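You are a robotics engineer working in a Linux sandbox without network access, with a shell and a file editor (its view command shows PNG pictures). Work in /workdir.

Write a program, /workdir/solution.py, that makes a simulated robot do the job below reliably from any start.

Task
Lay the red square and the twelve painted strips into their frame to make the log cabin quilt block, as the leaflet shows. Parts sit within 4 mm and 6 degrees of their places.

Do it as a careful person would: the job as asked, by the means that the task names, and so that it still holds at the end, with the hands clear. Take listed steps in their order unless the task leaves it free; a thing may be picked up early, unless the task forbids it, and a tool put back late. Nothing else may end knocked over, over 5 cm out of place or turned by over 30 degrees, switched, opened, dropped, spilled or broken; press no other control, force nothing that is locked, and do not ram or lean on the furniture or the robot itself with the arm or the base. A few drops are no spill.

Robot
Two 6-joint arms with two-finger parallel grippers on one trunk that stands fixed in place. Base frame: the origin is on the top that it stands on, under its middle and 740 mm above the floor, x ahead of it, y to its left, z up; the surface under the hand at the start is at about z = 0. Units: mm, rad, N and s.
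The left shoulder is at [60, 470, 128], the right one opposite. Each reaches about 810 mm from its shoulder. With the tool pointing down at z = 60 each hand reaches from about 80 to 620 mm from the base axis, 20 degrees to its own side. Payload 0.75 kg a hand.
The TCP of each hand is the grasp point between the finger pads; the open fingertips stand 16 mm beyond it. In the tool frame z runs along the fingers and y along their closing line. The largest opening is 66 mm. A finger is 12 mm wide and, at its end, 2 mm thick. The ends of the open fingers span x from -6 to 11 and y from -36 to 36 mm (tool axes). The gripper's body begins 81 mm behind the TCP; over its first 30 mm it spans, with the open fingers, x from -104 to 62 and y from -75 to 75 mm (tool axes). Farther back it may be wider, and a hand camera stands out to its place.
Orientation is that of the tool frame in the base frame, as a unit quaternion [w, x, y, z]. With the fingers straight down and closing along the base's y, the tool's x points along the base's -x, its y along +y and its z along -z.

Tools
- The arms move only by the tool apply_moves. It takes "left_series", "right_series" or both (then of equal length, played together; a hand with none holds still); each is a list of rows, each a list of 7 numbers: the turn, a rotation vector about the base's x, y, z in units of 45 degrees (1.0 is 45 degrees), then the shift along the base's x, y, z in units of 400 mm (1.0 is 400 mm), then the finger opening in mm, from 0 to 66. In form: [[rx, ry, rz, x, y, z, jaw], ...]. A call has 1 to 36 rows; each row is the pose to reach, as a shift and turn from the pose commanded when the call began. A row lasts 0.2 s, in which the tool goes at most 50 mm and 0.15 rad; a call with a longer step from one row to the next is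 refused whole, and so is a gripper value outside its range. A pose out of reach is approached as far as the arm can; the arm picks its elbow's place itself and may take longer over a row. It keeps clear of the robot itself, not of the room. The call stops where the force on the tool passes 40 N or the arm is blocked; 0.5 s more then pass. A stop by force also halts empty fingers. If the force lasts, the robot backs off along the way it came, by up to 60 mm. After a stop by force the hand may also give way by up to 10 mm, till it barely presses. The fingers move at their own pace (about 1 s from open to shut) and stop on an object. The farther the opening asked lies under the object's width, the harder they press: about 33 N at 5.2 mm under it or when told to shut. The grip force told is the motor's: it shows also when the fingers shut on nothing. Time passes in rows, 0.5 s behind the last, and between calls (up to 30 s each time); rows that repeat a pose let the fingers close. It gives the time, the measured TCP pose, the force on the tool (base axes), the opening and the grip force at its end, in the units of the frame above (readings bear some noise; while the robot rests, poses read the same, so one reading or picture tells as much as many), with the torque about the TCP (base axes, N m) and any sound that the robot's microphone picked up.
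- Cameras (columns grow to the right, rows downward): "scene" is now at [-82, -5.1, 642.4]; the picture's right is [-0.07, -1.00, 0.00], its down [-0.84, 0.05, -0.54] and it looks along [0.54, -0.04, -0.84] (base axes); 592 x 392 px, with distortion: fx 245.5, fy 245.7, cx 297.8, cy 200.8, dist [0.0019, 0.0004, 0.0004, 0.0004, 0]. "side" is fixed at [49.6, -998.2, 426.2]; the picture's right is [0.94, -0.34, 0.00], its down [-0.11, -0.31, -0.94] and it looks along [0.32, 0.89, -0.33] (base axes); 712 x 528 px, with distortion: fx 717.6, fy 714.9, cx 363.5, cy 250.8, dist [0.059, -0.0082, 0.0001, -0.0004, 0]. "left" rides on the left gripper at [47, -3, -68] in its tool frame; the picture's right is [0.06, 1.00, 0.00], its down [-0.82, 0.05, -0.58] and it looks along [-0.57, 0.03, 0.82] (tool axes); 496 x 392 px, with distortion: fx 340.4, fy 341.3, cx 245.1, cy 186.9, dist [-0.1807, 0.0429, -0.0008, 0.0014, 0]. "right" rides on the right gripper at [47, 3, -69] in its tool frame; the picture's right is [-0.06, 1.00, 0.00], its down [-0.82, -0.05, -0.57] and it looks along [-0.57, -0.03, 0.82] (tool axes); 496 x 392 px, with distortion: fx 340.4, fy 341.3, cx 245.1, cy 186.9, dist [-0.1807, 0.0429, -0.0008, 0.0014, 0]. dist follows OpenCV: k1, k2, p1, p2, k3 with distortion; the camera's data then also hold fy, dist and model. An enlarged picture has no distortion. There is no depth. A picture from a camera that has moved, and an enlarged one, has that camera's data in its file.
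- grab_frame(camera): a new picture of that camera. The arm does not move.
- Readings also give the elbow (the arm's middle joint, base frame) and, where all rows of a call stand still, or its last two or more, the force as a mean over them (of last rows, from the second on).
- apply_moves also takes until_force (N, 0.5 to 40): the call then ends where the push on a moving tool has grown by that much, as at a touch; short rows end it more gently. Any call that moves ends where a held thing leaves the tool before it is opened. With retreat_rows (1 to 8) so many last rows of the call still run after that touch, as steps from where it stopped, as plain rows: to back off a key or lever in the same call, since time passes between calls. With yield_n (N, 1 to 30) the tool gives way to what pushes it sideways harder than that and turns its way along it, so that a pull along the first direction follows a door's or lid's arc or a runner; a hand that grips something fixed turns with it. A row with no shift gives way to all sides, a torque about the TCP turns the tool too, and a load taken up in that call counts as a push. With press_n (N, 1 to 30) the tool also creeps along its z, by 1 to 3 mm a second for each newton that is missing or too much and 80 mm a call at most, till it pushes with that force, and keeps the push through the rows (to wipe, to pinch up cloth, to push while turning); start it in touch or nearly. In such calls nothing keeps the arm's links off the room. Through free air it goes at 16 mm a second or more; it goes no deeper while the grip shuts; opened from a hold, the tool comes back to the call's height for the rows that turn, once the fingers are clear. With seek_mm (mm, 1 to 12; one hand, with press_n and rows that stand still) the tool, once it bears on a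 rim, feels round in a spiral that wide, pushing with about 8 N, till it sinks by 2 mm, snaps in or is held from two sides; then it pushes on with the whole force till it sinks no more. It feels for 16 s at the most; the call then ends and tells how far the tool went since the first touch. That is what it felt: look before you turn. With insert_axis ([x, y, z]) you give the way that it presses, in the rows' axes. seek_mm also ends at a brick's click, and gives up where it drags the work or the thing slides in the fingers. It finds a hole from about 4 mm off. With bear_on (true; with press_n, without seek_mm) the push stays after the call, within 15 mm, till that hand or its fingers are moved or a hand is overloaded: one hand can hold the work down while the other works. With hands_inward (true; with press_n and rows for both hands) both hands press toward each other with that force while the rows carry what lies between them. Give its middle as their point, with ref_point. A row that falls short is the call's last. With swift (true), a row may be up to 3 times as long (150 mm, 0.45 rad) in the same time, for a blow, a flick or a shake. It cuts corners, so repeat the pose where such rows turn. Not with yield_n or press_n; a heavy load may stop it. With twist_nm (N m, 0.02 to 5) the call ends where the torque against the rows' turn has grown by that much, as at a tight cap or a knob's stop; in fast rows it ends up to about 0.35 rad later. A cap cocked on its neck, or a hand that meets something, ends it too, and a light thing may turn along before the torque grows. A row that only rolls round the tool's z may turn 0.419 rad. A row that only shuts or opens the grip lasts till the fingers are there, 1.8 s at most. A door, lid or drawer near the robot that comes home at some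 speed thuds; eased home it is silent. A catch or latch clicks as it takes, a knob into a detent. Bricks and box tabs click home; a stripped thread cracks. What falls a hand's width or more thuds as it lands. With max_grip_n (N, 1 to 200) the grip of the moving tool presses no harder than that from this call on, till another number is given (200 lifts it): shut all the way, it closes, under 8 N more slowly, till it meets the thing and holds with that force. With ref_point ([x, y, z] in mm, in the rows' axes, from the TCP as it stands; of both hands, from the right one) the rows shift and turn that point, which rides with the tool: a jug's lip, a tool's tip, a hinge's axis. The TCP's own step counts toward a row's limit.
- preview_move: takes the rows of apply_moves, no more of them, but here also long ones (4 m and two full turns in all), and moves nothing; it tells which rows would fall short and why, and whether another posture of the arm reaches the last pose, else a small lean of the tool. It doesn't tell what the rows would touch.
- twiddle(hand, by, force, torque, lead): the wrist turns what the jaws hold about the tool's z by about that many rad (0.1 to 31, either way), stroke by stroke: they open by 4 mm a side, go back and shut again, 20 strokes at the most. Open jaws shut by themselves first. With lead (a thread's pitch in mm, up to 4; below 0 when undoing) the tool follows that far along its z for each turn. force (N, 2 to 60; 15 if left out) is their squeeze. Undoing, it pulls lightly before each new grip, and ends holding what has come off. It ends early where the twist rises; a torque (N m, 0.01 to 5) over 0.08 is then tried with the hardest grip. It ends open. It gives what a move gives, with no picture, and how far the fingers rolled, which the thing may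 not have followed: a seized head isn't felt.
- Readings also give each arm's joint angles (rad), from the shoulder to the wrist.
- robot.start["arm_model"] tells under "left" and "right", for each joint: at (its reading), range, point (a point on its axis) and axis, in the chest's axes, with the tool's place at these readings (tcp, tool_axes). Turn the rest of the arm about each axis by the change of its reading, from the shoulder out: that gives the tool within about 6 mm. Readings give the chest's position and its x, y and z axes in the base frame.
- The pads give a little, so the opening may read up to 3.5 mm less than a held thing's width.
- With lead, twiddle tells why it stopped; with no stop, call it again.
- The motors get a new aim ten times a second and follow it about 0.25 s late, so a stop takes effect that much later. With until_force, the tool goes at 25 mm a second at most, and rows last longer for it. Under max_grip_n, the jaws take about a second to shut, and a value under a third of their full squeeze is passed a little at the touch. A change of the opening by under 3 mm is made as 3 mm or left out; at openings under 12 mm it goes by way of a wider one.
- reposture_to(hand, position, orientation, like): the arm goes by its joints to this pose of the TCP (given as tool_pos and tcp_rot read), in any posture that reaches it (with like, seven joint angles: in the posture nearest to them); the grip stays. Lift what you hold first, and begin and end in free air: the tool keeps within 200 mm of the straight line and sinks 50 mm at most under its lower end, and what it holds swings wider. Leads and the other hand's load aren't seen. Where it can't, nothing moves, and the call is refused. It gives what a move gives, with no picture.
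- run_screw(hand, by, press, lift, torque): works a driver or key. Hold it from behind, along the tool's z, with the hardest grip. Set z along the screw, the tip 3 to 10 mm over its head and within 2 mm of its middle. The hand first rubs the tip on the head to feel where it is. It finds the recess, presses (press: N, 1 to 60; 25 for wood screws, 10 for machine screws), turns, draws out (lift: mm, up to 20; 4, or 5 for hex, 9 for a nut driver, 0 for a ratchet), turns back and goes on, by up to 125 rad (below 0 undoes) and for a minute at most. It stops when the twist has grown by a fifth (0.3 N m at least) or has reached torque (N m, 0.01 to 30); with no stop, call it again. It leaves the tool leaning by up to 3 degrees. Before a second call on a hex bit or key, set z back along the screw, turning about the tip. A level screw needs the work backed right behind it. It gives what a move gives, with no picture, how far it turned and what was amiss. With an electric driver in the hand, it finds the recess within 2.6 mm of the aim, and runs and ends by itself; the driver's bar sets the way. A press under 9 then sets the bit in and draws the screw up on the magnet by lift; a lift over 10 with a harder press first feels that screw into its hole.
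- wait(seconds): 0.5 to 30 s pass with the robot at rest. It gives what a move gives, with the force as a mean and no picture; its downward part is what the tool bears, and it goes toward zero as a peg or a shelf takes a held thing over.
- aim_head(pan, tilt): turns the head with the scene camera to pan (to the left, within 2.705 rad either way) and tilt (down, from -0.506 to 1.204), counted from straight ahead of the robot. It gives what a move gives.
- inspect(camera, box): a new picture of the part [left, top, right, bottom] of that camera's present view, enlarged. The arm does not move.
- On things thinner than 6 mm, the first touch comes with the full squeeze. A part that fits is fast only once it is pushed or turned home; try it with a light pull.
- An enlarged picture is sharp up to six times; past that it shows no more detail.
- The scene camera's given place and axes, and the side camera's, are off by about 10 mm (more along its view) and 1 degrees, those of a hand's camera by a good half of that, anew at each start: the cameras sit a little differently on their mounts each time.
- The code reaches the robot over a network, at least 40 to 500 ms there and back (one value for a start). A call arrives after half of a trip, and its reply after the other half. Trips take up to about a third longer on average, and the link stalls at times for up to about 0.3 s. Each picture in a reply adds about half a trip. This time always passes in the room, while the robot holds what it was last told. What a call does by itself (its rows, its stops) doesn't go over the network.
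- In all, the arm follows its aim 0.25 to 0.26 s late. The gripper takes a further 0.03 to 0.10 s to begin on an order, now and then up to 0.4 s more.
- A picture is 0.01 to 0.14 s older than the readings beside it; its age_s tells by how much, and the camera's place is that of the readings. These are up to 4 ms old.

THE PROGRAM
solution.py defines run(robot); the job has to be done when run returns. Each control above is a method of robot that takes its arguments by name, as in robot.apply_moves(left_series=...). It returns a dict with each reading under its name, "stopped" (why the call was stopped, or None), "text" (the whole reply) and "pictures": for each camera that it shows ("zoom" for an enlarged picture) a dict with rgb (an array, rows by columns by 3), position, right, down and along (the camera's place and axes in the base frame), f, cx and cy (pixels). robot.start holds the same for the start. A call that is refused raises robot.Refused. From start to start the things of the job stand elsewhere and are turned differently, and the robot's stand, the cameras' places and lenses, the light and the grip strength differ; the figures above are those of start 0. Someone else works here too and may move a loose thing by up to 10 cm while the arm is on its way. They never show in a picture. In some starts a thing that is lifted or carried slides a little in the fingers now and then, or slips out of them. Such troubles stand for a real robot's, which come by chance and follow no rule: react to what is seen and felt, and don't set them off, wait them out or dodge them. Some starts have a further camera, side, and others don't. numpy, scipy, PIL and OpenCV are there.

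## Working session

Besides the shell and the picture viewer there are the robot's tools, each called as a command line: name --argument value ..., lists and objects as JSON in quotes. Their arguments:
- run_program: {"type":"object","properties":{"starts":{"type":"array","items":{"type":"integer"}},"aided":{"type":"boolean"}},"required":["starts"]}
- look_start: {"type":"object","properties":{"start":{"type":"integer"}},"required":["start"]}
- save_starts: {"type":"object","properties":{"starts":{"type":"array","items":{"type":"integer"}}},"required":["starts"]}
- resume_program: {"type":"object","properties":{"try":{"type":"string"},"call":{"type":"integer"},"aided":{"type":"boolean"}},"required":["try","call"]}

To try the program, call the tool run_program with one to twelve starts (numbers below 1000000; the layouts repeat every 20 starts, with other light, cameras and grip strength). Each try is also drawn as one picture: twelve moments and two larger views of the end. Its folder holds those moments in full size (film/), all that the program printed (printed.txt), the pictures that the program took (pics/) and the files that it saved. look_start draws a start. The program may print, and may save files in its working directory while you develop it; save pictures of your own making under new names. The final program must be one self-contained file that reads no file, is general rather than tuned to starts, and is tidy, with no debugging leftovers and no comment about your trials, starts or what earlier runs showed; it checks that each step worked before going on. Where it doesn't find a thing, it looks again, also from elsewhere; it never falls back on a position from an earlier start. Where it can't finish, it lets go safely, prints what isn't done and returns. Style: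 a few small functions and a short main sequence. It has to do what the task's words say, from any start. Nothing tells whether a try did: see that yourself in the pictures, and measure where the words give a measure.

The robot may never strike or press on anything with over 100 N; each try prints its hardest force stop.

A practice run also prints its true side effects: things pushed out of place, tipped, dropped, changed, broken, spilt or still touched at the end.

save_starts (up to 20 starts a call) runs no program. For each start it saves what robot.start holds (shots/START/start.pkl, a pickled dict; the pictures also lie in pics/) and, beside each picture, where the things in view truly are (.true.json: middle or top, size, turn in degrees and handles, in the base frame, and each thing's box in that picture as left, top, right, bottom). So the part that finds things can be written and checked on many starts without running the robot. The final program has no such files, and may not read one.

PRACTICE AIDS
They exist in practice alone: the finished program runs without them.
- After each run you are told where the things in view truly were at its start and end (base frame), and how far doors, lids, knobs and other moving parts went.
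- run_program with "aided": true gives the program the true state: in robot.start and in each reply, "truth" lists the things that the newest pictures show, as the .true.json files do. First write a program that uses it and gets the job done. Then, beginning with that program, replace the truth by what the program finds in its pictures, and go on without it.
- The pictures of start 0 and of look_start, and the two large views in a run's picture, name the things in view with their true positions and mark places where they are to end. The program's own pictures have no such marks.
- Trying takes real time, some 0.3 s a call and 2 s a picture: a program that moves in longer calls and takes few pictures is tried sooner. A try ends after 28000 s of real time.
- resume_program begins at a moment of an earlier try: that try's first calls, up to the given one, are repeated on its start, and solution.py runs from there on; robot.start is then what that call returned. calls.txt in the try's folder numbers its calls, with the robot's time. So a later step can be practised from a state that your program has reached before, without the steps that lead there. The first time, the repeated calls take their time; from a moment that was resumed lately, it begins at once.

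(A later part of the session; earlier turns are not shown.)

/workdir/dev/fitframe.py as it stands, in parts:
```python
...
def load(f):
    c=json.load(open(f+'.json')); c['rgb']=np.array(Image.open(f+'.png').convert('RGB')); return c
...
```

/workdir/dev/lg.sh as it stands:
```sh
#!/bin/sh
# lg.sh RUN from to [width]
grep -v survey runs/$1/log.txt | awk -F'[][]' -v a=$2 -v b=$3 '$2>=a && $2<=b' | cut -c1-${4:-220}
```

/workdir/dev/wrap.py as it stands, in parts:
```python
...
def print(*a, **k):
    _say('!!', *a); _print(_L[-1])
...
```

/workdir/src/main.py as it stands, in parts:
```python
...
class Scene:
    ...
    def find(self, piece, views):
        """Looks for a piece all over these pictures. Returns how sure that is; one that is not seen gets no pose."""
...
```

run_program --starts '[300,303,304,308,309,310,312,313,314,316,318,319]' --aided true

```text
start 300: the program ran to its end; ended at 688 s after 376 calls; force stops 0; side effects: none; picture: runs/014_start300/film.png
truly, at the start (base frame, mm): quilt block frame middle [390.0, -90.0, 23.0], turned 90.0 degrees; center square middle [280.0, 235.0, 21.0], turned 137.0 degrees; short cream strip middle [294.0, -331.0, 21.0], turned -93.0 degrees; long cream strip middle [253.0, 299.0, 21.0], turned 164.0 degrees; short teal strip middle [203.0, -69.0, 21.0], turned -32.0 degrees; long teal strip middle [461.0, -518.0, 21.0], turned 39.0 degrees; short yellow strip middle [495.0, 76.0, 21.0], turned -22.0 degrees; long yellow strip middle [334.0, -265.0, 21.0], turned -90.0 degrees; short blue strip middle [435.0, 135.0, 21.0], turned -178.0 degrees; long blue strip middle [400.0, -375.0, 21.0], turned -167.0 degrees; short pink strip middle [479.0, 218.0, 21.0], turned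 -49.0 degrees; long pink strip middle [450.0, -315.0, 21.0], turned 179.0 degrees; short purple strip middle [348.0, 332.0, 21.0], turned 99.0 degrees; long purple strip middle [405.0, -425.0, 21.0], turned 179.0 degrees; barn quilt project board middle [375.0, -90.0, 7.0], turned -90.0 degrees; log cabin leaflet middle [690.0, -90.0, 133.0], turned -90.0 degrees
truly, at the end (base frame, mm): quilt block frame middle [390.0, -90.0, 23.0], turned 90.0 degrees; center square middle [390.0, -90.0, 32.0], turned -90.0 degrees; short cream strip middle [390.0, -123.0, 32.0], turned -180.0 degrees; long cream strip middle [423.0, -101.0, 32.0], turned 90.0 degrees; short teal strip middle [401.0, -57.0, 32.0], turned -180.0 degrees; long teal strip middle [357.0, -90.0, 32.0], turned 90.0 degrees; short yellow strip middle [390.0, -145.0, 32.0], turned -180.0 degrees; long yellow strip middle [445.0, -101.0, 32.0], turned -90.0 degrees; short blue strip middle [401.0, -36.0, 32.0], turned 0.0 degrees; long blue strip middle [336.0, -91.0, 32.0], turned -90.0 degrees; short pink strip middle [391.0, -167.0, 32.0], turned 180.0 degrees; long pink strip middle [467.0, -101.0, 32.0], turned -90.0 degrees; short purple strip middle [402.0, -13.0, 32.0], turned 180.0 degrees; long purple strip middle [313.0, -90.0, 32.0], turned -90.0 degrees; dress form middle [650.0, 620.0, 424.0], turned to -0.0 degrees (shut 0.0, open 360.0)
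truly, parts that move: dress form turns from 0 (shut) to 360 (open) degrees: -0 at the start, -0 to -0 on the way, -0 at the end
[126] !! NUDGE 2.5 [33.5 -43.5] [-0. -1.]
[238] !! NUDGE 3.8 [-4.5 65.6] [-0. 1.]
[376] !! The block is laid.

start 303: the program ran to its end; ended at 1270 s after 630 calls; force stops 0; side effects: cabin frame is still touched; picture: runs/014_start303/film.png
truly, at the start (base frame, mm): quilt block frame middle [390.0, -90.0, 23.0], turned 90.0 degrees; center square middle [267.0, 152.0, 21.0], turned -122.0 degrees; short cream strip middle [208.0, -296.0, 21.0], turned -35.0 degrees; long cream strip middle [210.0, 33.0, 21.0], turned -68.0 degrees; short teal strip middle [217.0, -68.0, 21.0], turned -70.0 degrees; long teal strip middle [365.0, -497.0, 21.0], turned 22.0 degrees; short yellow strip middle [503.0, 81.0, 21.0], turned 7.0 degrees; long yellow strip middle [486.0, -260.0, 21.0], turned 180.0 degrees; short blue strip middle [435.0, 135.0, 21.0], turned -178.0 degrees; long blue strip middle [421.0, -318.0, 21.0], turned 164.0 degrees; short pink strip middle [356.0, 245.0, 21.0], turned -176.0 degrees; long pink strip middle [531.0, -389.0, 21.0], turned -91.0 degrees; short purple strip middle [395.0, 300.0, 21.0], turned -180.0 degrees; long purple strip middle [405.0, -425.0, 21.0], turned 179.0 degrees; barn quilt project board middle [375.0, -90.0, 7.0], turned -90.0 degrees; red cloth weight middle [663.0, 238.0, 50.0], turned 90.0 degrees
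truly, at the end (base frame, mm): 
truly, parts that move: dress form turns from 0 (shut) to 360 (open) degrees: -0 at the start, -0 to -0 on the way, -0 at the end
[69] !! NUDGE 3.6 [-21.6 -33.5] [-1. 0.]
[139] !! NUDGE 5.8 [-43.5 12.2] [-1. 0.]
[153] !! NUDGE 2.6 [-31.7 43.5] [-0. 1.]
[252] !! the fingers missed the short blue strip
[275] !! NUDGE 2.6 [9.4 -65.5] [-0. -1.]
[329] !! the fingers missed the short blue strip
[343] !! the fingers missed the short blue strip
[496] !! the fingers missed the short blue strip
[509] !! NUDGE 3.2 [4.9 -65.5] [-0. -1.]
[550] !! the long cream strip is out of reach
[554] !! the long cream strip is out of reach
[558] !! the long cream strip is out of reach
[562] !! the long cream strip is out of reach
[566] !! the long cream strip is out of reach
[570] !! the long cream strip is out of reach
[574] !! the long cream strip is out of reach
[578] !! the long cream strip is out of reach
[582] !! the long cream strip is out of reach
[586] !! the long cream strip is out of reach
[590] !! the long cream strip is out of reach
[594] !! the long cream strip is out of reach
[598] !! the long cream strip is out of reach
[602] !! the long cream strip is out of reach
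[606] !! the long cream strip is out of reach
[610] !! the long cream strip is out of reach
[614] !! the long cream strip is out of reach
[618] !! the long cream strip is out of reach
[622] !! the long cream strip is out of reach
[626] !! the long cream strip is out of reach
[630] !! the long cream strip is out of reach
[630] !! Not in place: long cream strip, short blue strip, long blue strip, short pink strip, long pink strip, short purple strip, long purple strip

start 304: the program ran to its end; ended at 793 s after 407 calls; force stops 0; side effects: none; picture: runs/014_start304/film.png
truly, at the start (base frame, mm): quilt block frame middle [390.0, -90.0, 23.0], turned 90.0 degrees; center square middle [248.0, 93.0, 21.0], turned -146.0 degrees; short cream strip middle [220.0, -83.0, 21.0], turned -25.0 degrees; long cream strip middle [225.0, 221.0, 21.0], turned -90.0 degrees; short teal strip middle [203.0, -166.0, 21.0], turned 124.0 degrees; long teal strip middle [490.0, -503.0, 21.0], turned 55.0 degrees; short yellow strip middle [476.0, 64.0, 21.0], turned 16.0 degrees; long yellow strip middle [498.0, -239.0, 21.0], turned 162.0 degrees; short blue strip middle [435.0, 135.0, 21.0], turned -178.0 degrees; long blue strip middle [526.0, -372.0, 21.0], turned -4.0 degrees; short pink strip middle [440.0, 190.0, 21.0], turned -179.0 degrees; long pink strip middle [450.0, -315.0, 21.0], turned 179.0 degrees; short purple strip middle [381.0, 273.0, 21.0], turned -152.0 degrees; long purple strip middle [340.0, -485.0, 21.0], turned 151.0 degrees; barn quilt project board middle [375.0, -90.0, 7.0], turned -90.0 degrees; red cloth weight middle [663.0, 238.0, 50.0], turned 90.0 degrees
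truly, at the end (base frame, mm): quilt block frame middle [390.0, -90.0, 23.0], turned 90.0 degrees; center square middle [390.0, -90.0, 32.0], turned -90.0 degrees; short cream strip middle [390.0, -123.0, 32.0], turned -180.0 degrees; long cream strip middle [423.0, -101.0, 32.0], turned -90.0 degrees; short teal strip middle [401.0, -57.0, 32.0], turned 0.0 degrees; long teal strip middle [357.0, -90.0, 32.0], turned 90.0 degrees; short yellow strip middle [390.0, -145.0, 32.0], turned -180.0 degrees; long yellow strip middle [445.0, -101.0, 32.0], turned -90.0 degrees; short blue strip middle [401.0, -35.0, 32.0], turned 0.0 degrees; long blue strip middle [336.0, -91.0, 32.0], turned 90.0 degrees; short pink strip middle [391.0, -167.0, 32.0], turned 0.0 degrees; long pink strip middle [467.0, -101.0, 32.0], turned -90.0 degrees; short purple strip middle [402.0, -13.0, 32.0], turned 180.0 degrees; long purple strip middle [313.0, -90.0, 32.0], turned -90.0 degrees; dress form middle [650.0, 620.0, 424.0], turned to -0.0 degrees (shut 0.0, open 360.0); barn quilt project board middle [375.0, -90.0, 7.0], turned -90.0 degrees
truly, parts that move: dress form turns from 0 (shut) to 360 (open) degrees: -0 at the start, -0 to -0 on the way, -0 at the end
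[68] !! NUDGE 4.0 [0.3 -43.5] [-0. -1.]
[131] !! NUDGE 4.3 [9.8 43.5] [0. 1.]
[143] !! NUDGE 2.7 [32.7 -43.6] [-0. -1.]
[154] !! NUDGE 2.5 [-1.3 -43.5] [-0. -1.]
[245] !! NUDGE 3.0 [-43.5 5.5] [-1. 0.]
[256] !! NUDGE 2.9 [-43.6 -55.4] [-1. 0.]
[407] !! The block is laid.

start 308: the program ran to its end; ended at 667 s after 338 calls; force stops 0; side effects: none; picture: runs/014_start308/film.png
truly, at the start (base frame, mm): quilt block frame middle [390.0, -90.0, 23.0], turned 90.0 degrees; center square middle [298.0, 146.0, 21.0], turned -35.0 degrees; short cream strip middle [231.0, -283.0, 21.0], turned -164.0 degrees; long cream strip middle [230.0, -44.0, 21.0], turned 109.0 degrees; short teal strip middle [190.0, -340.0, 21.0], turned 169.0 degrees; long teal strip middle [446.0, -535.0, 19.0], turned 141.0 degrees; short yellow strip middle [420.0, 62.0, 21.0], turned 160.0 degrees; long yellow strip middle [340.0, -301.0, 21.0], turned -99.0 degrees; short blue strip middle [435.0, 135.0, 21.0], turned -178.0 degrees; long blue strip middle [440.0, -370.0, 21.0], turned -178.0 degrees; short pink strip middle [413.0, 223.0, 21.0], turned -24.0 degrees; long pink strip middle [450.0, -315.0, 21.0], turned 179.0 degrees; short purple strip middle [395.0, 300.0, 21.0], turned -180.0 degrees; long purple strip middle [333.0, -451.0, 21.0], turned 6.0 degrees; barn quilt project board middle [375.0, -90.0, 7.0], turned -90.0 degrees
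truly, at the end (base frame, mm): quilt block frame middle [390.0, -90.0, 23.0], turned 90.0 degrees; center square middle [390.0, -90.0, 32.0], turned 90.0 degrees; short cream strip middle [390.0, -123.0, 32.0], turned 180.0 degrees; long cream strip middle [423.0, -101.0, 32.0], turned 90.0 degrees; short teal strip middle [401.0, -57.0, 32.0], turned 180.0 degrees; long teal strip middle [358.0, -90.0, 32.0], turned -90.0 degrees; short yellow strip middle [391.0, -145.0, 32.0], turned 0.0 degrees; long yellow strip middle [445.0, -101.0, 32.0], turned -90.0 degrees; short blue strip middle [402.0, -35.0, 32.0], turned 180.0 degrees; long blue strip middle [336.0, -90.0, 32.0], turned -90.0 degrees; short pink strip middle [391.0, -167.0, 32.0], turned 180.0 degrees; long pink strip middle [468.0, -101.0, 32.0], turned -90.0 degrees; short purple strip middle [402.0, -13.0, 32.0], turned 180.0 degrees; long purple strip middle [313.0, -90.0, 32.0], turned 90.0 degrees; barn quilt project board middle [375.0, -90.0, 7.0], turned -90.0 degrees; dress form middle [650.0, 620.0, 424.0], turned to -0.0 degrees (shut 0.0, open 360.0)
truly, parts that move: dress form turns from 0 (shut) to 360 (open) degrees: -0 at the start, -0 to -0 on the way, -0 at the end
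[105] !! NUDGE 4.1 [6.1 43.5] [-0. 1.]
[232] !! NUDGE 3.4 [-65.6 32.5] [-1. 0.]
[338] !! The block is laid.

start 309: the program ran to its end; ended at 889 s after 429 calls; force stops 0; side effects: none; picture: runs/014_start309/film.png
truly, at the start (base frame, mm): quilt block frame middle [428.0, -17.0, 23.0], turned -175.0 degrees; center square middle [204.0, 106.0, 21.0], turned 119.0 degrees; short cream strip middle [233.0, -186.0, 21.0], turned -171.0 degrees; long cream strip middle [199.0, 208.0, 21.0], turned 68.0 degrees; short teal strip middle [230.0, -115.0, 21.0], turned -73.0 degrees; long teal strip middle [399.0, -473.0, 21.0], turned -118.0 degrees; short yellow strip middle [316.0, 169.0, 21.0], turned 32.0 degrees; long yellow strip middle [436.0, -193.0, 21.0], turned 176.0 degrees; short blue strip middle [435.0, 185.0, 21.0], turned -178.0 degrees; long blue strip middle [440.0, -320.0, 21.0], turned -178.0 degrees; short pink strip middle [378.0, 301.0, 21.0], turned -6.0 degrees; long pink strip middle [450.0, -265.0, 21.0], turned 179.0 degrees; short purple strip middle [395.0, 350.0, 21.0], turned -180.0 degrees; long purple strip middle [405.0, -375.0, 21.0], turned 179.0 degrees; barn quilt project board middle [375.0, -40.0, 7.0], turned -90.0 degrees; red cloth weight middle [663.0, 288.0, 50.0], turned 90.0 degrees
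truly, at the end (base frame, mm): quilt block frame middle [428.0, -17.0, 23.0], turned -175.0 degrees; center square middle [429.0, -17.0, 32.0], turned 95.0 degrees; short cream strip middle [432.0, -49.0, 32.0], turned -175.0 degrees; long cream strip middle [463.0, -25.0, 32.0], turned -85.0 degrees; short teal strip middle [437.0, 17.0, 32.0], turned 5.0 degrees; long teal strip middle [396.0, -20.0, 32.0], turned -85.0 degrees; short yellow strip middle [434.0, -72.0, 32.0], turned -175.0 degrees; long yellow strip middle [485.0, -24.0, 32.0], turned -85.0 degrees; short blue strip middle [436.0, 38.0, 32.0], turned 5.0 degrees; long blue strip middle [374.0, -22.0, 32.0], turned -85.0 degrees; short pink strip middle [435.0, -94.0, 32.0], turned -175.0 degrees; long pink strip middle [506.0, -22.0, 32.0], turned -85.0 degrees; short purple strip middle [433.0, 60.0, 32.0], turned -175.0 degrees; long purple strip middle [352.0, -23.0, 32.0], turned -85.0 degrees; dress form middle [650.0, 670.0, 424.0], turned to -0.0 degrees (shut 0.0, open 360.0)
truly, parts that move: dress form turns from 0 (shut) to 360 (open) degrees: -0 at the start, -0 to -0 on the way, -0 at the end
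[73] !! NUDGE 2.6 [21.6 -34. ] [1. -0.]
[85] !! NUDGE 2.6 [-0.9 21.5] [0. 1.]
[97] !! NUDGE 2.4 [-1.7 -43.5] [-0. -1.]
[154] !! NUDGE 4.1 [6.2 43.5] [0. 1.]
[396] !! NUDGE 2.5 [-65.5 76.9] [-1. 0.]
[429] !! The block is laid.

start 310: the program ran to its end; ended at 1014 s after 467 calls; force stops 0; side effects: none; picture: runs/014_start310/film.png
truly, at the start (base frame, mm): quilt block frame middle [390.0, -90.0, 23.0], turned 90.0 degrees; center square middle [190.0, 203.0, 21.0], turned -129.0 degrees; short cream strip middle [266.0, -234.0, 21.0], turned 52.0 degrees; long cream strip middle [290.0, 262.0, 21.0], turned -6.0 degrees; short teal strip middle [257.0, -412.0, 21.0], turned 80.0 degrees; long teal strip middle [473.0, -521.0, 21.0], turned -61.0 degrees; short yellow strip middle [319.0, 117.0, 21.0], turned -157.0 degrees; long yellow strip middle [330.0, -299.0, 21.0], turned 82.0 degrees; short blue strip middle [541.0, -21.0, 21.0], turned -76.0 degrees; long blue strip middle [440.0, -370.0, 21.0], turned -178.0 degrees; short pink strip middle [440.0, 190.0, 21.0], turned -179.0 degrees; long pink strip middle [450.0, -315.0, 21.0], turned 179.0 degrees; short purple strip middle [485.0, 132.0, 21.0], turned 6.0 degrees; long purple strip middle [405.0, -425.0, 21.0], turned 179.0 degrees; barn quilt project board middle [375.0, -90.0, 7.0], turned -90.0 degrees; red cloth weight middle [663.0, 238.0, 50.0], turned 90.0 degrees
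truly, at the end (base frame, mm): quilt block frame middle [398.0, -56.0, 23.0], turned 92.0 degrees; center square middle [399.0, -57.0, 32.0], turned -88.0 degrees; short cream strip middle [400.0, -90.0, 32.0], turned 2.0 degrees; long cream strip middle [432.0, -66.0, 32.0], turned -88.0 degrees; short teal strip middle [408.0, -24.0, 32.0], turned 2.0 degrees; long teal strip middle [366.0, -58.0, 32.0], turned 92.0 degrees; short yellow strip middle [401.0, -111.0, 32.0], turned 2.0 degrees; long yellow strip middle [454.0, -66.0, 32.0], turned 92.0 degrees; short blue strip middle [408.0, -2.0, 32.0], turned -178.0 degrees; long blue strip middle [344.0, -58.0, 32.0], turned -88.0 degrees; short pink strip middle [401.0, -133.0, 32.0], turned 2.0 degrees; long pink strip middle [476.0, -65.0, 32.0], turned -88.0 degrees; short purple strip middle [408.0, 21.0, 32.0], turned 2.0 degrees; long purple strip middle [322.0, -58.0, 32.0], turned -88.0 degrees; dress form middle [650.0, 620.0, 424.0], turned to -0.0 degrees (shut 0.0, open 360.0)
truly, parts that move: dress form turns from 0 (shut) to 360 (open) degrees: -0 at the start, -0 to -0 on the way, -0 at the end
[52] !! NUDGE 2.8 [-0.6 -21.6] [-0. -1.]
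[81] !! NUDGE 3.1 [-21.6 -34.2] [-1. 0.]
[189] !! NUDGE 2.8 [43.5 -56.2] [1. -0.]
[231] !! the frame has moved
[243] !! NUDGE 10.1 [47.5 43.5] [-0. 1.]
[254] !! NUDGE 9.6 [-43.6 23.8] [-1. 0.]
[264] !! NUDGE 3.4 [25.5 43.6] [0. 1.]
[276] !! NUDGE 3.3 [-4.7 -65.6] [-0. -1.]
[334] !! the left arm stopped: stopped in row 8 (left hand): the held thing left the tool; the commanded pose is now the measured one
[467] !! The block is laid.

start 312: the program ran to its end; ended at 721 s after 346 calls; force stops 0; side effects: none; picture: runs/014_start312/film.png
truly, at the start (base frame, mm): quilt block frame middle [392.0, -42.0, 23.0], turned 90.0 degrees; center square middle [227.0, 59.0, 21.0], turned 6.0 degrees; short cream strip middle [242.0, -139.0, 21.0], turned -95.0 degrees; long cream strip middle [190.0, 180.0, 21.0], turned -73.0 degrees; short teal strip middle [271.0, -265.0, 21.0], turned 133.0 degrees; long teal strip middle [492.0, -453.0, 21.0], turned 107.0 degrees; short yellow strip middle [370.0, 117.0, 21.0], turned 155.0 degrees; long yellow strip middle [478.0, -215.0, 21.0], turned -174.0 degrees; short blue strip middle [435.0, 183.0, 21.0], turned -178.0 degrees; long blue strip middle [444.0, -322.0, 21.0], turned -178.0 degrees; short pink strip middle [535.0, 216.0, 21.0], turned 80.0 degrees; long pink strip middle [453.0, -266.0, 21.0], turned 179.0 degrees; short purple strip middle [346.0, 365.0, 21.0], turned -98.0 degrees; long purple strip middle [409.0, -377.0, 21.0], turned 179.0 degrees; barn quilt project board middle [377.0, -42.0, 7.0], turned -90.0 degrees; log cabin leaflet middle [710.0, -41.0, 133.0], turned -96.0 degrees
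truly, at the end (base frame, mm): quilt block frame middle [392.0, -43.0, 23.0], turned 90.0 degrees; center square middle [392.0, -43.0, 32.0], turned 0.0 degrees; short cream strip middle [393.0, -76.0, 32.0], turned -180.0 degrees; long cream strip middle [425.0, -54.0, 32.0], turned 90.0 degrees; short teal strip middle [403.0, -10.0, 32.0], turned 0.0 degrees; long teal strip middle [360.0, -43.0, 32.0], turned -90.0 degrees; short yellow strip middle [393.0, -98.0, 32.0], turned 0.0 degrees; long yellow strip middle [447.0, -54.0, 32.0], turned -89.0 degrees; short blue strip middle [403.0, 12.0, 32.0], turned -180.0 degrees; long blue strip middle [338.0, -43.0, 32.0], turned -90.0 degrees; short pink strip middle [393.0, -120.0, 32.0], turned 0.0 degrees; long pink strip middle [470.0, -54.0, 32.0], turned -90.0 degrees; short purple strip middle [403.0, 34.0, 32.0], turned 0.0 degrees; long purple strip middle [316.0, -43.0, 32.0], turned -89.0 degrees
[213] !! NUDGE 3.2 [-7. 65.6] [0. 1.]
[346] !! The block is laid.

start 313: the program ran to its end; ended at 793 s after 396 calls; force stops 0; side effects: none; picture: runs/014_start313/film.png
truly, at the start (base frame, mm): quilt block frame middle [390.0, -90.0, 23.0], turned 90.0 degrees; center square middle [210.0, 197.0, 21.0], turned 78.0 degrees; short cream strip middle [209.0, -175.0, 21.0], turned -166.0 degrees; long cream strip middle [217.0, 117.0, 21.0], turned 112.0 degrees; short teal strip middle [191.0, -313.0, 21.0], turned -171.0 degrees; long teal strip middle [397.0, -526.0, 21.0], turned -57.0 degrees; short yellow strip middle [476.0, 121.0, 21.0], turned 49.0 degrees; long yellow strip middle [522.0, -6.0, 21.0], turned 88.0 degrees; short blue strip middle [322.0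, 188.0, 21.0], turned 175.0 degrees; long blue strip middle [440.0, -370.0, 21.0], turned -178.0 degrees; short pink strip middle [501.0, 253.0, 21.0], turned 30.0 degrees; long pink strip middle [450.0, -315.0, 21.0], turned 179.0 degrees; short purple strip middle [333.0, 264.0, 21.0], turned -173.0 degrees; long purple strip middle [330.0, -468.0, 21.0], turned -94.0 degrees; barn quilt project board middle [375.0, -90.0, 7.0], turned -90.0 degrees; red cloth weight middle [663.0, 238.0, 50.0], turned 90.0 degrees
truly, at the end (base frame, mm): quilt block frame middle [390.0, -90.0, 23.0], turned 90.0 degrees; center square middle [391.0, -90.0, 32.0], turned -90.0 degrees; short cream strip middle [391.0, -123.0, 32.0], turned -180.0 degrees; long cream strip middle [423.0, -101.0, 32.0], turned -90.0 degrees; short teal strip middle [401.0, -57.0, 32.0], turned -180.0 degrees; long teal strip middle [358.0, -90.0, 32.0], turned 90.0 degrees; short yellow strip middle [391.0, -145.0, 32.0], turned 0.0 degrees; long yellow strip middle [445.0, -101.0, 32.0], turned 90.0 degrees; short blue strip middle [402.0, -36.0, 32.0], turned 0.0 degrees; long blue strip middle [336.0, -90.0, 32.0], turned -90.0 degrees; short pink strip middle [391.0, -167.0, 32.0], turned 180.0 degrees; long pink strip middle [468.0, -102.0, 32.0], turned -90.0 degrees; short purple strip middle [402.0, -13.0, 32.0], turned 180.0 degrees; long purple strip middle [313.0, -90.0, 32.0], turned -90.0 degrees; dress form middle [650.0, 620.0, 424.0], turned to -0.0 degrees (shut 0.0, open 360.0); barn quilt project board middle [375.0, -90.0, 7.0], turned -90.0 degrees
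truly, parts that move: dress form turns from 0 (shut) to 360 (open) degrees: -0 at the start, -0 to -0 on the way, -0 at the end
[89] !! NUDGE 3.4 [33.3 21.5] [0. 1.]
[139] !! NUDGE 4.2 [-43.5 -26.4] [-1. 0.]
[223] !! NUDGE 3.3 [19.6 65.5] [-0. 1.]
[234] !! NUDGE 2.7 [55.5 -65.6] [-0. -1.]
[264] !! NUDGE 4.1 [-65.5 1.4] [-1. 0.]
[329] !! NUDGE 2.6 [-54.8 65.5] [-0. 1.]
[361] !! NUDGE 2.5 [-65.5 76.5] [-1. 0.]
[396] !! The block is laid.

start 314: the program ran to its end; ended at 754 s after 415 calls; force stops 0; side effects: none; picture: runs/014_start314/film.png
truly, at the start (base frame, mm): quilt block frame middle [388.0, -103.0, 23.0], turned 92.0 degrees; center square middle [194.0, -143.0, 21.0], turned -40.0 degrees; short cream strip middle [240.0, -326.0, 21.0], turned -12.0 degrees; long cream strip middle [251.0, 244.0, 21.0], turned 179.0 degrees; short teal strip middle [277.0, -437.0, 21.0], turned -94.0 degrees; long teal strip middle [490.0, -518.0, 21.0], turned -169.0 degrees; short yellow strip middle [428.0, 68.0, 21.0], turned 179.0 degrees; long yellow strip middle [458.0, -273.0, 21.0], turned -160.0 degrees; short blue strip middle [430.0, 211.0, 21.0], turned -114.0 degrees; long blue strip middle [445.0, -381.0, 21.0], turned -177.0 degrees; short pink strip middle [521.0, 181.0, 21.0], turned -92.0 degrees; long pink strip middle [454.0, -326.0, 21.0], turned -180.0 degrees; short purple strip middle [382.0, 287.0, 21.0], turned -178.0 degrees; long purple strip middle [412.0, -437.0, 21.0], turned -180.0 degrees; barn quilt project board middle [373.0, -103.0, 7.0], turned -88.0 degrees; red cloth weight middle [663.0, 238.0, 50.0], turned 90.0 degrees
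truly, at the end (base frame, mm): quilt block frame middle [388.0, -103.0, 23.0], turned 92.0 degrees; center square middle [388.0, -103.0, 32.0], turned 2.0 degrees; short cream strip middle [389.0, -136.0, 32.0], turned 2.0 degrees; long cream strip middle [421.0, -113.0, 32.0], turned 92.0 degrees; short teal strip middle [398.0, -70.0, 32.0], turned -178.0 degrees; long teal strip middle [355.0, -104.0, 32.0], turned -88.0 degrees; short yellow strip middle [390.0, -158.0, 32.0], turned 2.0 degrees; long yellow strip middle [443.0, -113.0, 32.0], turned -88.0 degrees; short blue strip middle [398.0, -48.0, 32.0], turned -178.0 degrees; long blue strip middle [334.0, -105.0, 32.0], turned -88.0 degrees; short pink strip middle [391.0, -180.0, 32.0], turned -178.0 degrees; long pink strip middle [466.0, -112.0, 32.0], turned -88.0 degrees; short purple strip middle [397.0, -26.0, 32.0], turned -179.0 degrees; long purple strip middle [311.0, -105.0, 32.0], turned -88.0 degrees; dress form middle [650.0, 620.0, 424.0], turned to -0.0 degrees (shut 0.0, open 360.0); barn quilt project board middle [373.0, -103.0, 7.0], turned -88.0 degrees
truly, parts that move: dress form turns from 0 (shut) to 360 (open) degrees: -0 at the start, -0 to -0 on the way, -0 at the end
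[73] !! NUDGE 7.0 [-13.1 -43.5] [-0. -1.]
[148] !! NUDGE 2.6 [31.6 -43.6] [-0. -1.]
[160] !! NUDGE 3.0 [33.2 43.5] [0. 1.]
[226] !! NUDGE 3.8 [19.6 -65.6] [-0. -1.]
[257] !! NUDGE 4.3 [65.6 -12.3] [1. -0.]
[415] !! The block is laid.

start 316: the program ran to its end; ended at 775 s after 389 calls; force stops 0; side effects: none; picture: runs/014_start316/film.png
truly, at the start (base frame, mm): quilt block frame middle [339.0, -86.0, 23.0], turned 163.0 degrees; center square middle [290.0, 234.0, 21.0], turned 38.0 degrees; short cream strip middle [242.0, -341.0, 21.0], turned -172.0 degrees; long cream strip middle [186.0, 86.0, 21.0], turned 0.0 degrees; short teal strip middle [269.0, -395.0, 21.0], turned 7.0 degrees; long teal strip middle [375.0, -514.0, 21.0], turned -91.0 degrees; short yellow strip middle [527.0, 68.0, 21.0], turned -157.0 degrees; long yellow strip middle [435.0, -260.0, 21.0], turned 180.0 degrees; short blue strip middle [435.0, 135.0, 21.0], turned -178.0 degrees; long blue strip middle [440.0, -370.0, 21.0], turned -178.0 degrees; short pink strip middle [407.0, 257.0, 21.0], turned -173.0 degrees; long pink strip middle [450.0, -315.0, 21.0], turned 179.0 degrees; short purple strip middle [395.0, 300.0, 21.0], turned -180.0 degrees; long purple strip middle [405.0, -425.0, 21.0], turned 179.0 degrees; barn quilt project board middle [375.0, -90.0, 7.0], turned -90.0 degrees; red cloth weight middle [663.0, 238.0, 50.0], turned 90.0 degrees
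truly, at the end (base frame, mm): quilt block frame middle [339.0, -86.0, 23.0], turned 163.0 degrees; center square middle [339.0, -86.0, 32.0], turned -16.0 degrees; short cream strip middle [330.0, -118.0, 32.0], turned 164.0 degrees; long cream strip middle [367.0, -106.0, 32.0], turned 74.0 degrees; short teal strip middle [359.0, -58.0, 32.0], turned -16.0 degrees; long teal strip middle [308.0, -77.0, 32.0], turned 74.0 degrees; short yellow strip middle [324.0, -139.0, 32.0], turned 164.0 degrees; long yellow strip middle [389.0, -112.0, 32.0], turned -106.0 degrees; short blue strip middle [365.0, -37.0, 32.0], turned 164.0 degrees; long blue strip middle [287.0, -71.0, 32.0], turned -106.0 degrees; short pink strip middle [318.0, -160.0, 32.0], turned -17.0 degrees; long pink strip middle [410.0, -119.0, 32.0], turned -107.0 degrees; short purple strip middle [372.0, -15.0, 32.0], turned -16.0 degrees; long purple strip middle [265.0, -64.0, 32.0], turned -107.0 degrees; dress form middle [650.0, 620.0, 424.0], turned to -0.0 degrees (shut 0.0, open 360.0)
truly, parts that move: dress form turns from 0 (shut) to 360 (open) degrees: -0 at the start, -0 to -0 on the way, -0 at the end
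[70] !! NUDGE 2.5 [9.5 -43.5] [-0. -1.]
[100] !! NUDGE 7.0 [43.6 -15.7] [1. -0.]
[188] !! NUDGE 2.5 [12.9 -65.5] [-0. -1.]
[264] !! NUDGE 7.0 [-65.6 19.6] [-1. -0.]
[274] !! NUDGE 2.6 [-55.4 -65.5] [-0. -1.]
[389] !! The block is laid.

start 318: the program ran to its end; ended at 732 s after 366 calls; force stops 0; side effects: none; picture: runs/014_start318/film.png
truly, at the start (base frame, mm): quilt block frame middle [390.0, -90.0, 23.0], turned 90.0 degrees; center square middle [288.0, 132.0, 21.0], turned 141.0 degrees; short cream strip middle [210.0, -381.0, 21.0], turned -32.0 degrees; long cream strip middle [214.0, 236.0, 21.0], turned -148.0 degrees; short teal strip middle [214.0, -322.0, 21.0], turned 13.0 degrees; long teal strip middle [439.0, -444.0, 21.0], turned -58.0 degrees; short yellow strip middle [314.0, 49.0, 21.0], turned -173.0 degrees; long yellow strip middle [434.0, -229.0, 21.0], turned 6.0 degrees; short blue strip middle [435.0, 135.0, 21.0], turned -178.0 degrees; long blue strip middle [440.0, -370.0, 21.0], turned -178.0 degrees; short pink strip middle [398.0, 211.0, 21.0], turned -8.0 degrees; long pink strip middle [450.0, -315.0, 21.0], turned 179.0 degrees; short purple strip middle [327.0, 342.0, 21.0], turned 60.0 degrees; long purple strip middle [333.0, -521.0, 21.0], turned 1.0 degrees; barn quilt project board middle [375.0, -90.0, 7.0], turned -90.0 degrees; red cloth weight middle [663.0, 238.0, 50.0], turned 90.0 degrees
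truly, at the end (base frame, mm): quilt block frame middle [390.0, -90.0, 23.0], turned 90.0 degrees; center square middle [390.0, -90.0, 32.0], turned -180.0 degrees; short cream strip middle [390.0, -123.0, 32.0], turned 0.0 degrees; long cream strip middle [423.0, -101.0, 32.0], turned -90.0 degrees; short teal strip middle [401.0, -57.0, 32.0], turned 0.0 degrees; long teal strip middle [358.0, -90.0, 32.0], turned 90.0 degrees; short yellow strip middle [391.0, -145.0, 32.0], turned 0.0 degrees; long yellow strip middle [445.0, -101.0, 32.0], turned 90.0 degrees; short blue strip middle [402.0, -36.0, 32.0], turned 0.0 degrees; long blue strip middle [336.0, -90.0, 32.0], turned -90.0 degrees; short pink strip middle [391.0, -167.0, 32.0], turned 180.0 degrees; long pink strip middle [468.0, -101.0, 32.0], turned -90.0 degrees; short purple strip middle [402.0, -13.0, 32.0], turned 0.0 degrees; long purple strip middle [313.0, -90.0, 32.0], turned 90.0 degrees; dress form middle [650.0, 620.0, 424.0], turned to -0.0 degrees (shut 0.0, open 360.0); barn quilt project board middle [375.0, -90.0, 7.0], turned -90.0 degrees
truly, parts that move: dress form turns from 0 (shut) to 360 (open) degrees: -0 at the start, -0 to -0 on the way, -0 at the end
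[97] !! NUDGE 2.6 [43.5 -27.7] [1. -0.]
[111] !! NUDGE 2.5 [-21.5 -34.6] [-1. 0.]
[141] !! NUDGE 3.0 [18.6 43.5] [0. 1.]
[289] !! NUDGE 2.4 [65.6 -13.6] [1. -0.]
[366] !! The block is laid.

start 319: the program ran to its end; ended at 663 s after 372 calls; force stops 0; side effects: none; picture: runs/014_start319/film.png
truly, at the start (base frame, mm): quilt block frame middle [390.0, -90.0, 23.0], turned 90.0 degrees; center square middle [244.0, 291.0, 21.0], turned -44.0 degrees; short cream strip middle [220.0, -232.0, 21.0], turned -13.0 degrees; long cream strip middle [253.0, 96.0, 21.0], turned -144.0 degrees; short teal strip middle [290.0, -247.0, 21.0], turned -174.0 degrees; long teal strip middle [387.0, -499.0, 21.0], turned 44.0 degrees; short yellow strip middle [329.0, 97.0, 21.0], turned 103.0 degrees; long yellow strip middle [435.0, -260.0, 21.0], turned 180.0 degrees; short blue strip middle [435.0, 135.0, 21.0], turned -178.0 degrees; long blue strip middle [440.0, -370.0, 21.0], turned -178.0 degrees; short pink strip middle [550.0, 92.0, 21.0], turned -91.0 degrees; long pink strip middle [450.0, -315.0, 21.0], turned 179.0 degrees; short purple strip middle [376.0, 275.0, 21.0], turned 180.0 degrees; long purple strip middle [405.0, -425.0, 21.0], turned 179.0 degrees; barn quilt project board middle [375.0, -90.0, 7.0], turned -90.0 degrees; red cloth weight middle [663.0, 238.0, 50.0], turned 90.0 degrees
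truly, at the end (base frame, mm): quilt block frame middle [390.0, -90.0, 23.0], turned 90.0 degrees; center square middle [390.0, -91.0, 32.0], turned -90.0 degrees; short cream strip middle [390.0, -124.0, 32.0], turned 0.0 degrees; long cream strip middle [423.0, -102.0, 32.0], turned -90.0 degrees; short teal strip middle [401.0, -58.0, 32.0], turned -180.0 degrees; long teal strip middle [357.0, -91.0, 32.0], turned 90.0 degrees; short yellow strip middle [391.0, -146.0, 32.0], turned -180.0 degrees; long yellow strip middle [445.0, -102.0, 32.0], turned -90.0 degrees; short blue strip middle [401.0, -36.0, 32.0], turned 0.0 degrees; long blue strip middle [336.0, -90.0, 32.0], turned -90.0 degrees; short pink strip middle [391.0, -168.0, 32.0], turned 0.0 degrees; long pink strip middle [468.0, -101.0, 32.0], turned -90.0 degrees; short purple strip middle [402.0, -13.0, 32.0], turned 180.0 degrees; long purple strip middle [313.0, -90.0, 32.0], turned -90.0 degrees; dress form middle [650.0, 620.0, 424.0], turned to -0.0 degrees (shut 0.0, open 360.0)
truly, parts that move: dress form turns from 0 (shut) to 360 (open) degrees: -0 at the start, -0 to -0 on the way, -0 at the end
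[185] !! NUDGE 2.4 [0.5 -65.6] [-0. -1.]
[224] !! NUDGE 2.6 [65.6 56.6] [1. -0.]
[291] !! NUDGE 2.7 [-65.6 -76.6] [-1. 0.]
[372] !! The block is laid.
```

```bash
cd /workdir; sh dev/lg.sh 014_start303 236 262 230; echo; grep -n "survey sblu\|survey lcre" runs/014_start303/log.txt | head -12
```

```text
[236] sight left True at [390.8 -31.2 41.4] innov [0.4 0.3 0. -0.1 -0.1 0. ] fix [0.3 0.1 0. -0. -0.1 0. ] frame:32/0.59 red s:35/1.00 scre:3/1.00 lcre:11/0.65 stea:33/0.87 ltea:10/1.00 lyel:0/0.00
[236] hold [17. 0. 0.1] rot [0. -9.1 0. ] w 20.5
[240] move left [390.2 -37.7 42. ] n 4 err [0.5 -3.3 3.9 -0.9 -0.5 -0.3] F1
[241] jaw 25.0 24.5
[245] BLOCK frame [396.5 -93.3 24. ] 0.0 tilt 0 m0.96 red(0.9,-1.2,-0d m79)=1,-1 scre(-0.3,0.6,-0d m100)=-1,1 lcre(1.0,0.2,0d m100)=1,1 stea(0.2,-1.7,-0d m87)=1,-1 ltea(-0.4,-0.5,0d m95)=-1,-1 syel(-0.1,1.3,-1d m100)=0,1 lyel(1.3,
[247] sight right True at [358.6 -39.7 74.3] innov [-0.4 0.9 0.3 0. 0. 0. ] fix [-0.3 0.3 0.1 0. 0. 0. ] frame:104/0.82 red s:9/0.53 scre:0/0.00 lcre:28/1.00 stea:42/0.82 ltea:45/0.98 lyel:49/1.00 sblu:62/0.94 spin:84/0.99 spur:83
[249] sight right True at [407.4 -53. 52.7] innov [0.5 0.1 0.3 0.2 -0. -0. ] fix [0.4 0.1 0.2 0.2 -0. -0.1] frame:85/0.99 red s:18/1.00 scre:0/0.00 lcre:0/0.00 stea:37/1.00 ltea:5/1.00 lyel:26/1.00 sblu:60/1.00 spin:37/1.00 spur:7
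[251] move right [406.1 -41.7 39.9] n 2 err [3. 3.8 10.9 1.3 -0.8 -0.5] F10
[252] jaw 0 0.0
[252] !! the fingers missed the short blue strip
[253] jaw 5.0 5.6
[259] BLOCK frame [396.6 -93.4 24. ] 0.0 tilt 0 m0.95 red(0.9,-1.1,0d m90)=1,-1 scre(-0.3,0.6,-0d m100)=-1,1 lcre(0.9,0.2,0d m100)=1,1 stea(-0.2,0.6,0d m100)=0,0 ltea(-0.5,-0.1,1d m91)=-1,0 syel(-0.1,1.3,-1d m100)=0,2 lyel(1.3,0.7
[261] sight right True at [360.6 -27.4 73. ] innov [-0.2 0.1 0.2 -0. -0. -0.1] fix [-0.2 0.1 0.2 -0. -0. -0.1] frame:145/0.99 red s:14/0.56 scre:7/1.00 lcre:26/1.00 stea:63/0.91 ltea:77/0.90 syel:0/0.00 lyel:50/1.00 sblu:98/0.96

5:[10] survey lcre [216.1 30.1 20.4] 111.7 tilt 0 m1.00 err [6.1 -2.9 -0.6]
10:[10] survey sblu [441. 131.3 20.4] 2.0 tilt 0 m1.00 err [6. -3.7 -0.6]
172:[259] survey sblu [407.7 -27.7 34.9] 0.0 tilt 90 m0.00 err [6.7 -2.7 -0.1]
196:[299] survey sblu [115.9 -175.7 7.4] -33.7 tilt 0 m1.00 err [-8.1 -30.7 -23.6]
207:[310] survey sblu [115.9 -175.7 7.4] -33.7 tilt 0 m1.00 err [-8.1 -30.7 -23.6]
218:[321] survey sblu [417.8 -318.5 20.4] -16.8 tilt 0 m0.88 err [293.8 -173.5 -10.6]
232:[335] survey sblu [418. -318.4 20.4] -16.8 tilt 0 m0.92 err [294. -173.4 -10.6]
246:[349] survey sblu [418.1 -318.4 20.4] -16.8 tilt 0 m0.91 err [294.1 -173.4 -10.6]
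257:[358] survey sblu [418.1 -318.3 20.4] -16.8 tilt 0 m0.95 err [294.1 -173.3 -10.6]
268:[367] survey sblu [418.2 -318.4 20.4] -16.8 tilt 0 m0.95 err [294.2 -173.4 -10.6]
279:[376] survey sblu [115.9 -175.7 7.4] -33.7 tilt 0 m0.00 err [-8.1 -30.7 -23.6]
290:[386] survey sblu [115.9 -175.7 7.4] -33.7 tilt 0 m0.00 err [-8.1 -30.7 -23.6]
```

View /workdir/runs/014_start303/film.png

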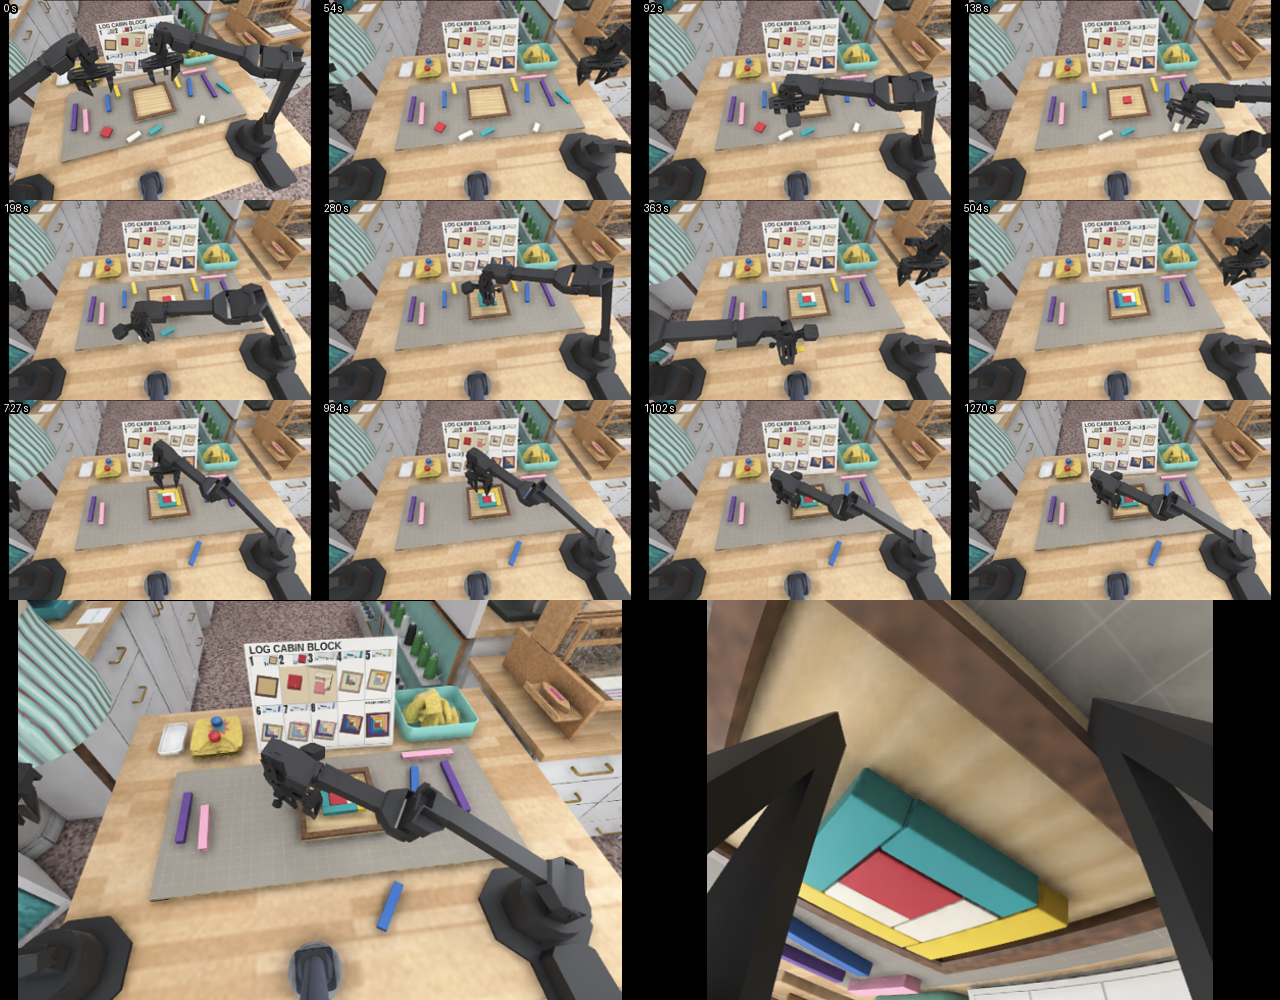

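```bash
cd /workdir; sh dev/lg.sh 014_start303 220 236 170; sh dev/lg.sh 014_start303 262 300 150 | grep -v sight; cat > dev/tr.py <<'EOF'
# tr.py RUN name a b : truth of a piece and the tool pose by call
import sys,pickle,numpy as np
d=pickle.load(open(f'/workdir/runs/{sys.argv[1]}/rec.pkl','rb')); a,b=map(int,sys.argv[3:5]); names=sys.argv[2].split(',')
for i,(n,k,c) in enumerate(d['log'],1):
    if a<=i<=b:
        h='left' if 'left_series' in k or k.get('hand')=='left' or k.get('camera')=='left' else 'right'
        ts=[t for t in c.get('truth') or [] if any(x in t['name'] for x in names)]
        print(i,n[:5],h[0],len(k.get(h+'_series',[])),c.get(h+'_tool_pos'),'F',np.round(c.get(h+'_wrist_force',[0])).astype(int),'w',c.get(h+'_width'),*[f"{[int(x) for x in t['centre']]} y{t['yaw']:.0f} t{t['tilt']}" for t in ts],c.get('stopped') or '')
EOF
python dev/tr.py 014_start303 "short blue" 228 244
```

```text
[220] sight left True at [412.9 129. 74.9] innov [0.3 -0.3 0.5 -0.1 -0. -0. ] fix [0.1 -0.1 0.2 -0. -0.1 -0. ] frame:0/0.00 sblu:82/0.91 spin:52/0.98
[222] sight left True at [459.9 134. 36.8] innov [-1.3 -0.2 0.1 -0. 0.1 0. ] fix [-0.5 -0.1 -0. -0. 0.1 0. ] sblu:61/1.00
[223] move left [457.2 132.5 21.2] n 1 err [0.7 -0.6 0.5 0.1 -0.1 -0.2] F3
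[224] jaw 0 20.5
[225] PICKED left sblu [440.7 131.9 20.4] 2.2 tilt 0 m1.00 grip [16.5 0. 0.8] lean -10 roll 0 hold [17. -0. 0.8]
[228] sight left True at [390.4 -33.1 74.3] innov [-0.7 0.7 -0.3 -0.3 -0.2 -0.2] fix [0. 0.1 -0.1 -0. -0.1 -0.1] frame:44/0.83 red s:58/0.95 scre:36/1.00 lcre:39/1.00 ste
[228] hold [16.9 0. 0.6] rot [-0. -10.3 0. ] w 20.5
[230] sight left True at [390. -32.3 52.6] innov [0.2 0.2 0.2 -0.3 -0.1 -0. ] fix [0.1 -0. 0.2 -0.1 -0. -0. ] frame:29/0.50 red s:50/0.98 scre:13/0.81 lcre:19/0.79 stea:3
[230] hold [17. 0. 0.2] rot [0. -9.2 0. ] w 20.5
[235] move left [390.3 -31.8 42. ] n 5 err [0.3 0.4 -0.5 0.1 0.1 -0.1] F-1
[236] sight left True at [390.8 -31.2 41.4] innov [0.4 0.3 0. -0.1 -0.1 0. ] fix [0.3 0.1 0. -0. -0.1 0. ] frame:32/0.59 red s:35/1.00 scre:3/1.00 lcre:11/0.65 stea:33/0.
[236] hold [17. 0. 0.1] rot [0. -9.1 0. ] w 20.5
[264] move right [407.5 -27.9 38.9] n 1 err [0.4 -1.1 -1.3 0.1 0.1 0.1] F2
[265] jaw 0 13.8
[266] PICKED right sblu [407.5 -27.9 34.9] 0.1 tilt 90 m0.98 grip [0. 4. 0.] lean 0 roll -90 hold [1.7 1.4 -0. ]
[272] move right [73.3 -168.9 14.7] n 3 err [55.7 21.8 18. 6. -20. -25.1] F1
[273] jaw 23.3 23.8
[275] !! NUDGE 2.6 [9.4 -65.5] [-0. -1.]
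[283] move right [406.2 -133.5 40.2] n 3 err [95.7 35.1 63.2 -12.3 0. -52. ] F1
[286] move right [406.2 -125.9 40.2] n 3 err [95.5 26.3 63.2 -12.4 0.2 -53.1] F-0
[289] BLOCK frame [396.6 -93.4 24. ] 0.0 tilt 0 m0.94 red(0.8,-1.1,0d m95)=1,-1 scre(-0.3,0.6,-0d m100)=-1,1 lcre(0.9,0.2,0d m100)=1,1 stea(-0.3,0.6,0
[294] REPLAN right sblu None grip [0. 4. 0.] lean 0 roll -90 hold False
[299] BLOCK frame [396.6 -93.4 24. ] 0.0 tilt 0 m0.95 red(0.8,-1.2,0d m93)=1,-1 scre(-0.4,0.6,-0d m100)=-1,1 lcre(0.9,0.2,0d m97)=1,1 stea(-0.2,0.6,0d
228 grab_ l 0 None F [0] w None [402, -30, 75] y-1 t1 
229 apply l 6 [377.7, -29.6, 65.8] F [  8 -15   0] w 20.5 [401, -30, 53] y0 t0 
230 grab_ l 0 None F [0] w None [401, -30, 53] y0 t0 
231 apply l 5 [379.9, -29.4, 54.9] F [-1  0  2] w 20.5 [403, -29, 42] y0 t1 
232 apply l 3 [376.2, -28.9, 53.7] F [  9 -13   0] w 20.5 [399, -29, 41] y0 t1 
233 apply l 4 [379.6, -30.2, 54.3] F [ 2 -6  1] w 20.5 [403, -30, 41] y0 t1 
234 apply l 3 [376.4, -30.1, 54.4] F [  9 -16  -1] w 20.5 [400, -30, 41] y0 t1 
235 apply l 4 [378.6, -28.8, 54.8] F [  8 -15  -1] w 20.5 [402, -29, 42] y0 t1 
236 grab_ l 0 None F [0] w None [402, -28, 42] y0 t1 
237 apply l 4 [375.6, -34.3, 55.0] F [-7 13 -2] w 20.5 [399, -34, 42] y0 t1 
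238 apply l 4 [377.8, -34.3, 54.2] F [-7 13 -2] w 20.5 [401, -34, 41] y0 t1 
239 apply l 3 [378.3, -32.8, 51.1] F [ 0 -1 -4] w 20.5 [401, -32, 38] y0 t1 
240 apply l 4 [378.3, -38.3, 59.3] F [  9 -15   1] w 20.5 [402, -38, 46] y0 t1 
241 apply l 2 [378.2, -38.4, 59.4] F [ 0  0 -1] w 24.5 [401, -35, 36] y0 t43 
242 apply l 6 [374.0, -40.6, 81.2] F [  8 -15   0] w 24.5 [401, -35, 36] y0 t43 
243 apply l 36 [280.2, 455.5, 230.4] F [4 0 2] w 24.5 [401, -35, 36] y0 t43 
244 apply l 6 [275.8, 476.4, 234.8] F [4 0 0] w 24.5 [401, -35, 36] y0 t43 
```

```bash
cd /workdir; python - <<'EOF'
import pickle,numpy as np
d=pickle.load(open('runs/014_start303/rec.pkl','rb'))
print(d['start']['arm_model']['right']['range'])
for i,(n,k,c) in enumerate(d['log'],1):
    if 265<=i<=278 and n=='apply_moves':
        t=c['text']; j=t.find('t:') 
        print(i,len(k['right_series']),c['right_tool_pos'],c['right_joint angles'],c['stopped'],'|',t[:t.find('\n')][:260])
EOF
```

```text
[[-3.05433, 3.05433], [-1.81514, 1.22173], [0.0, 0.0], [0.03491, 3.10669], [-3.05433, 3.05433], [-1.8326, 2.19911], [-3.05433, 3.05433]]
265 2 [405.0, -24.6, 53.1] [0.911, 0.829, 0.0, 0.853, 0.002, 1.442, 0.918] None | t: 550.0
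266 7 [404.4, -25.6, 90.0] [0.911, 0.819, 0.0, 0.752, 0.002, 1.559, 0.918] None | t: 552.1
267 36 [100.2, -135.1, 75.0] [1.461, 0.56, 0.0, 1.473, -0.017, 1.892, -1.286] None | t: 559.4
268 7 [100.0, -135.2, 75.1] [1.461, 0.56, 0.0, 1.475, -0.017, 1.892, -1.286] None | t: 560.3
269 10 [112.2, -129.0, 50.6] [1.426, 0.588, 0.0, 1.489, -0.014, 1.796, -1.175] None | t: 562.4
270 12 [117.9, -130.7, 43.8] [1.414, 0.606, 0.0, 1.489, -0.023, 1.791, -1.124] None | t: 565.1
271 13 [118.9, -128.9, 39.9] [1.412, 0.606, 0.0, 1.496, -0.024, 1.766, -1.129] None | t: 568.5
272 13 [118.6, -129.1, 41.3] [1.414, 0.607, 0.0, 1.491, -0.023, 1.777, -1.124] None | t: 571.8
273 2 [118.3, -130.0, 40.5] [1.414, 0.607, 0.0, 1.494, -0.021, 1.775, -1.127] None | t: 573.1
274 6 [121.7, -89.1, 69.0] [1.422, 0.607, 0.0, 1.332, -0.023, 1.813, -1.133] None | t: 575.0
275 6 [121.5, -62.3, 99.7] [1.422, 0.576, 0.0, 1.232, -0.003, 1.815, -1.143] None | t: 576.9
276 36 [457.5, -108.1, 103.5] [0.747, 0.646, 0.0, 1.019, -0.021, 1.421, 1.311] None | t: 584.9
277 2 [458.5, -107.6, 103.6] [0.745, 0.648, 0.0, 1.019, -0.019, 1.417, 1.316] None | t: 586.0
```

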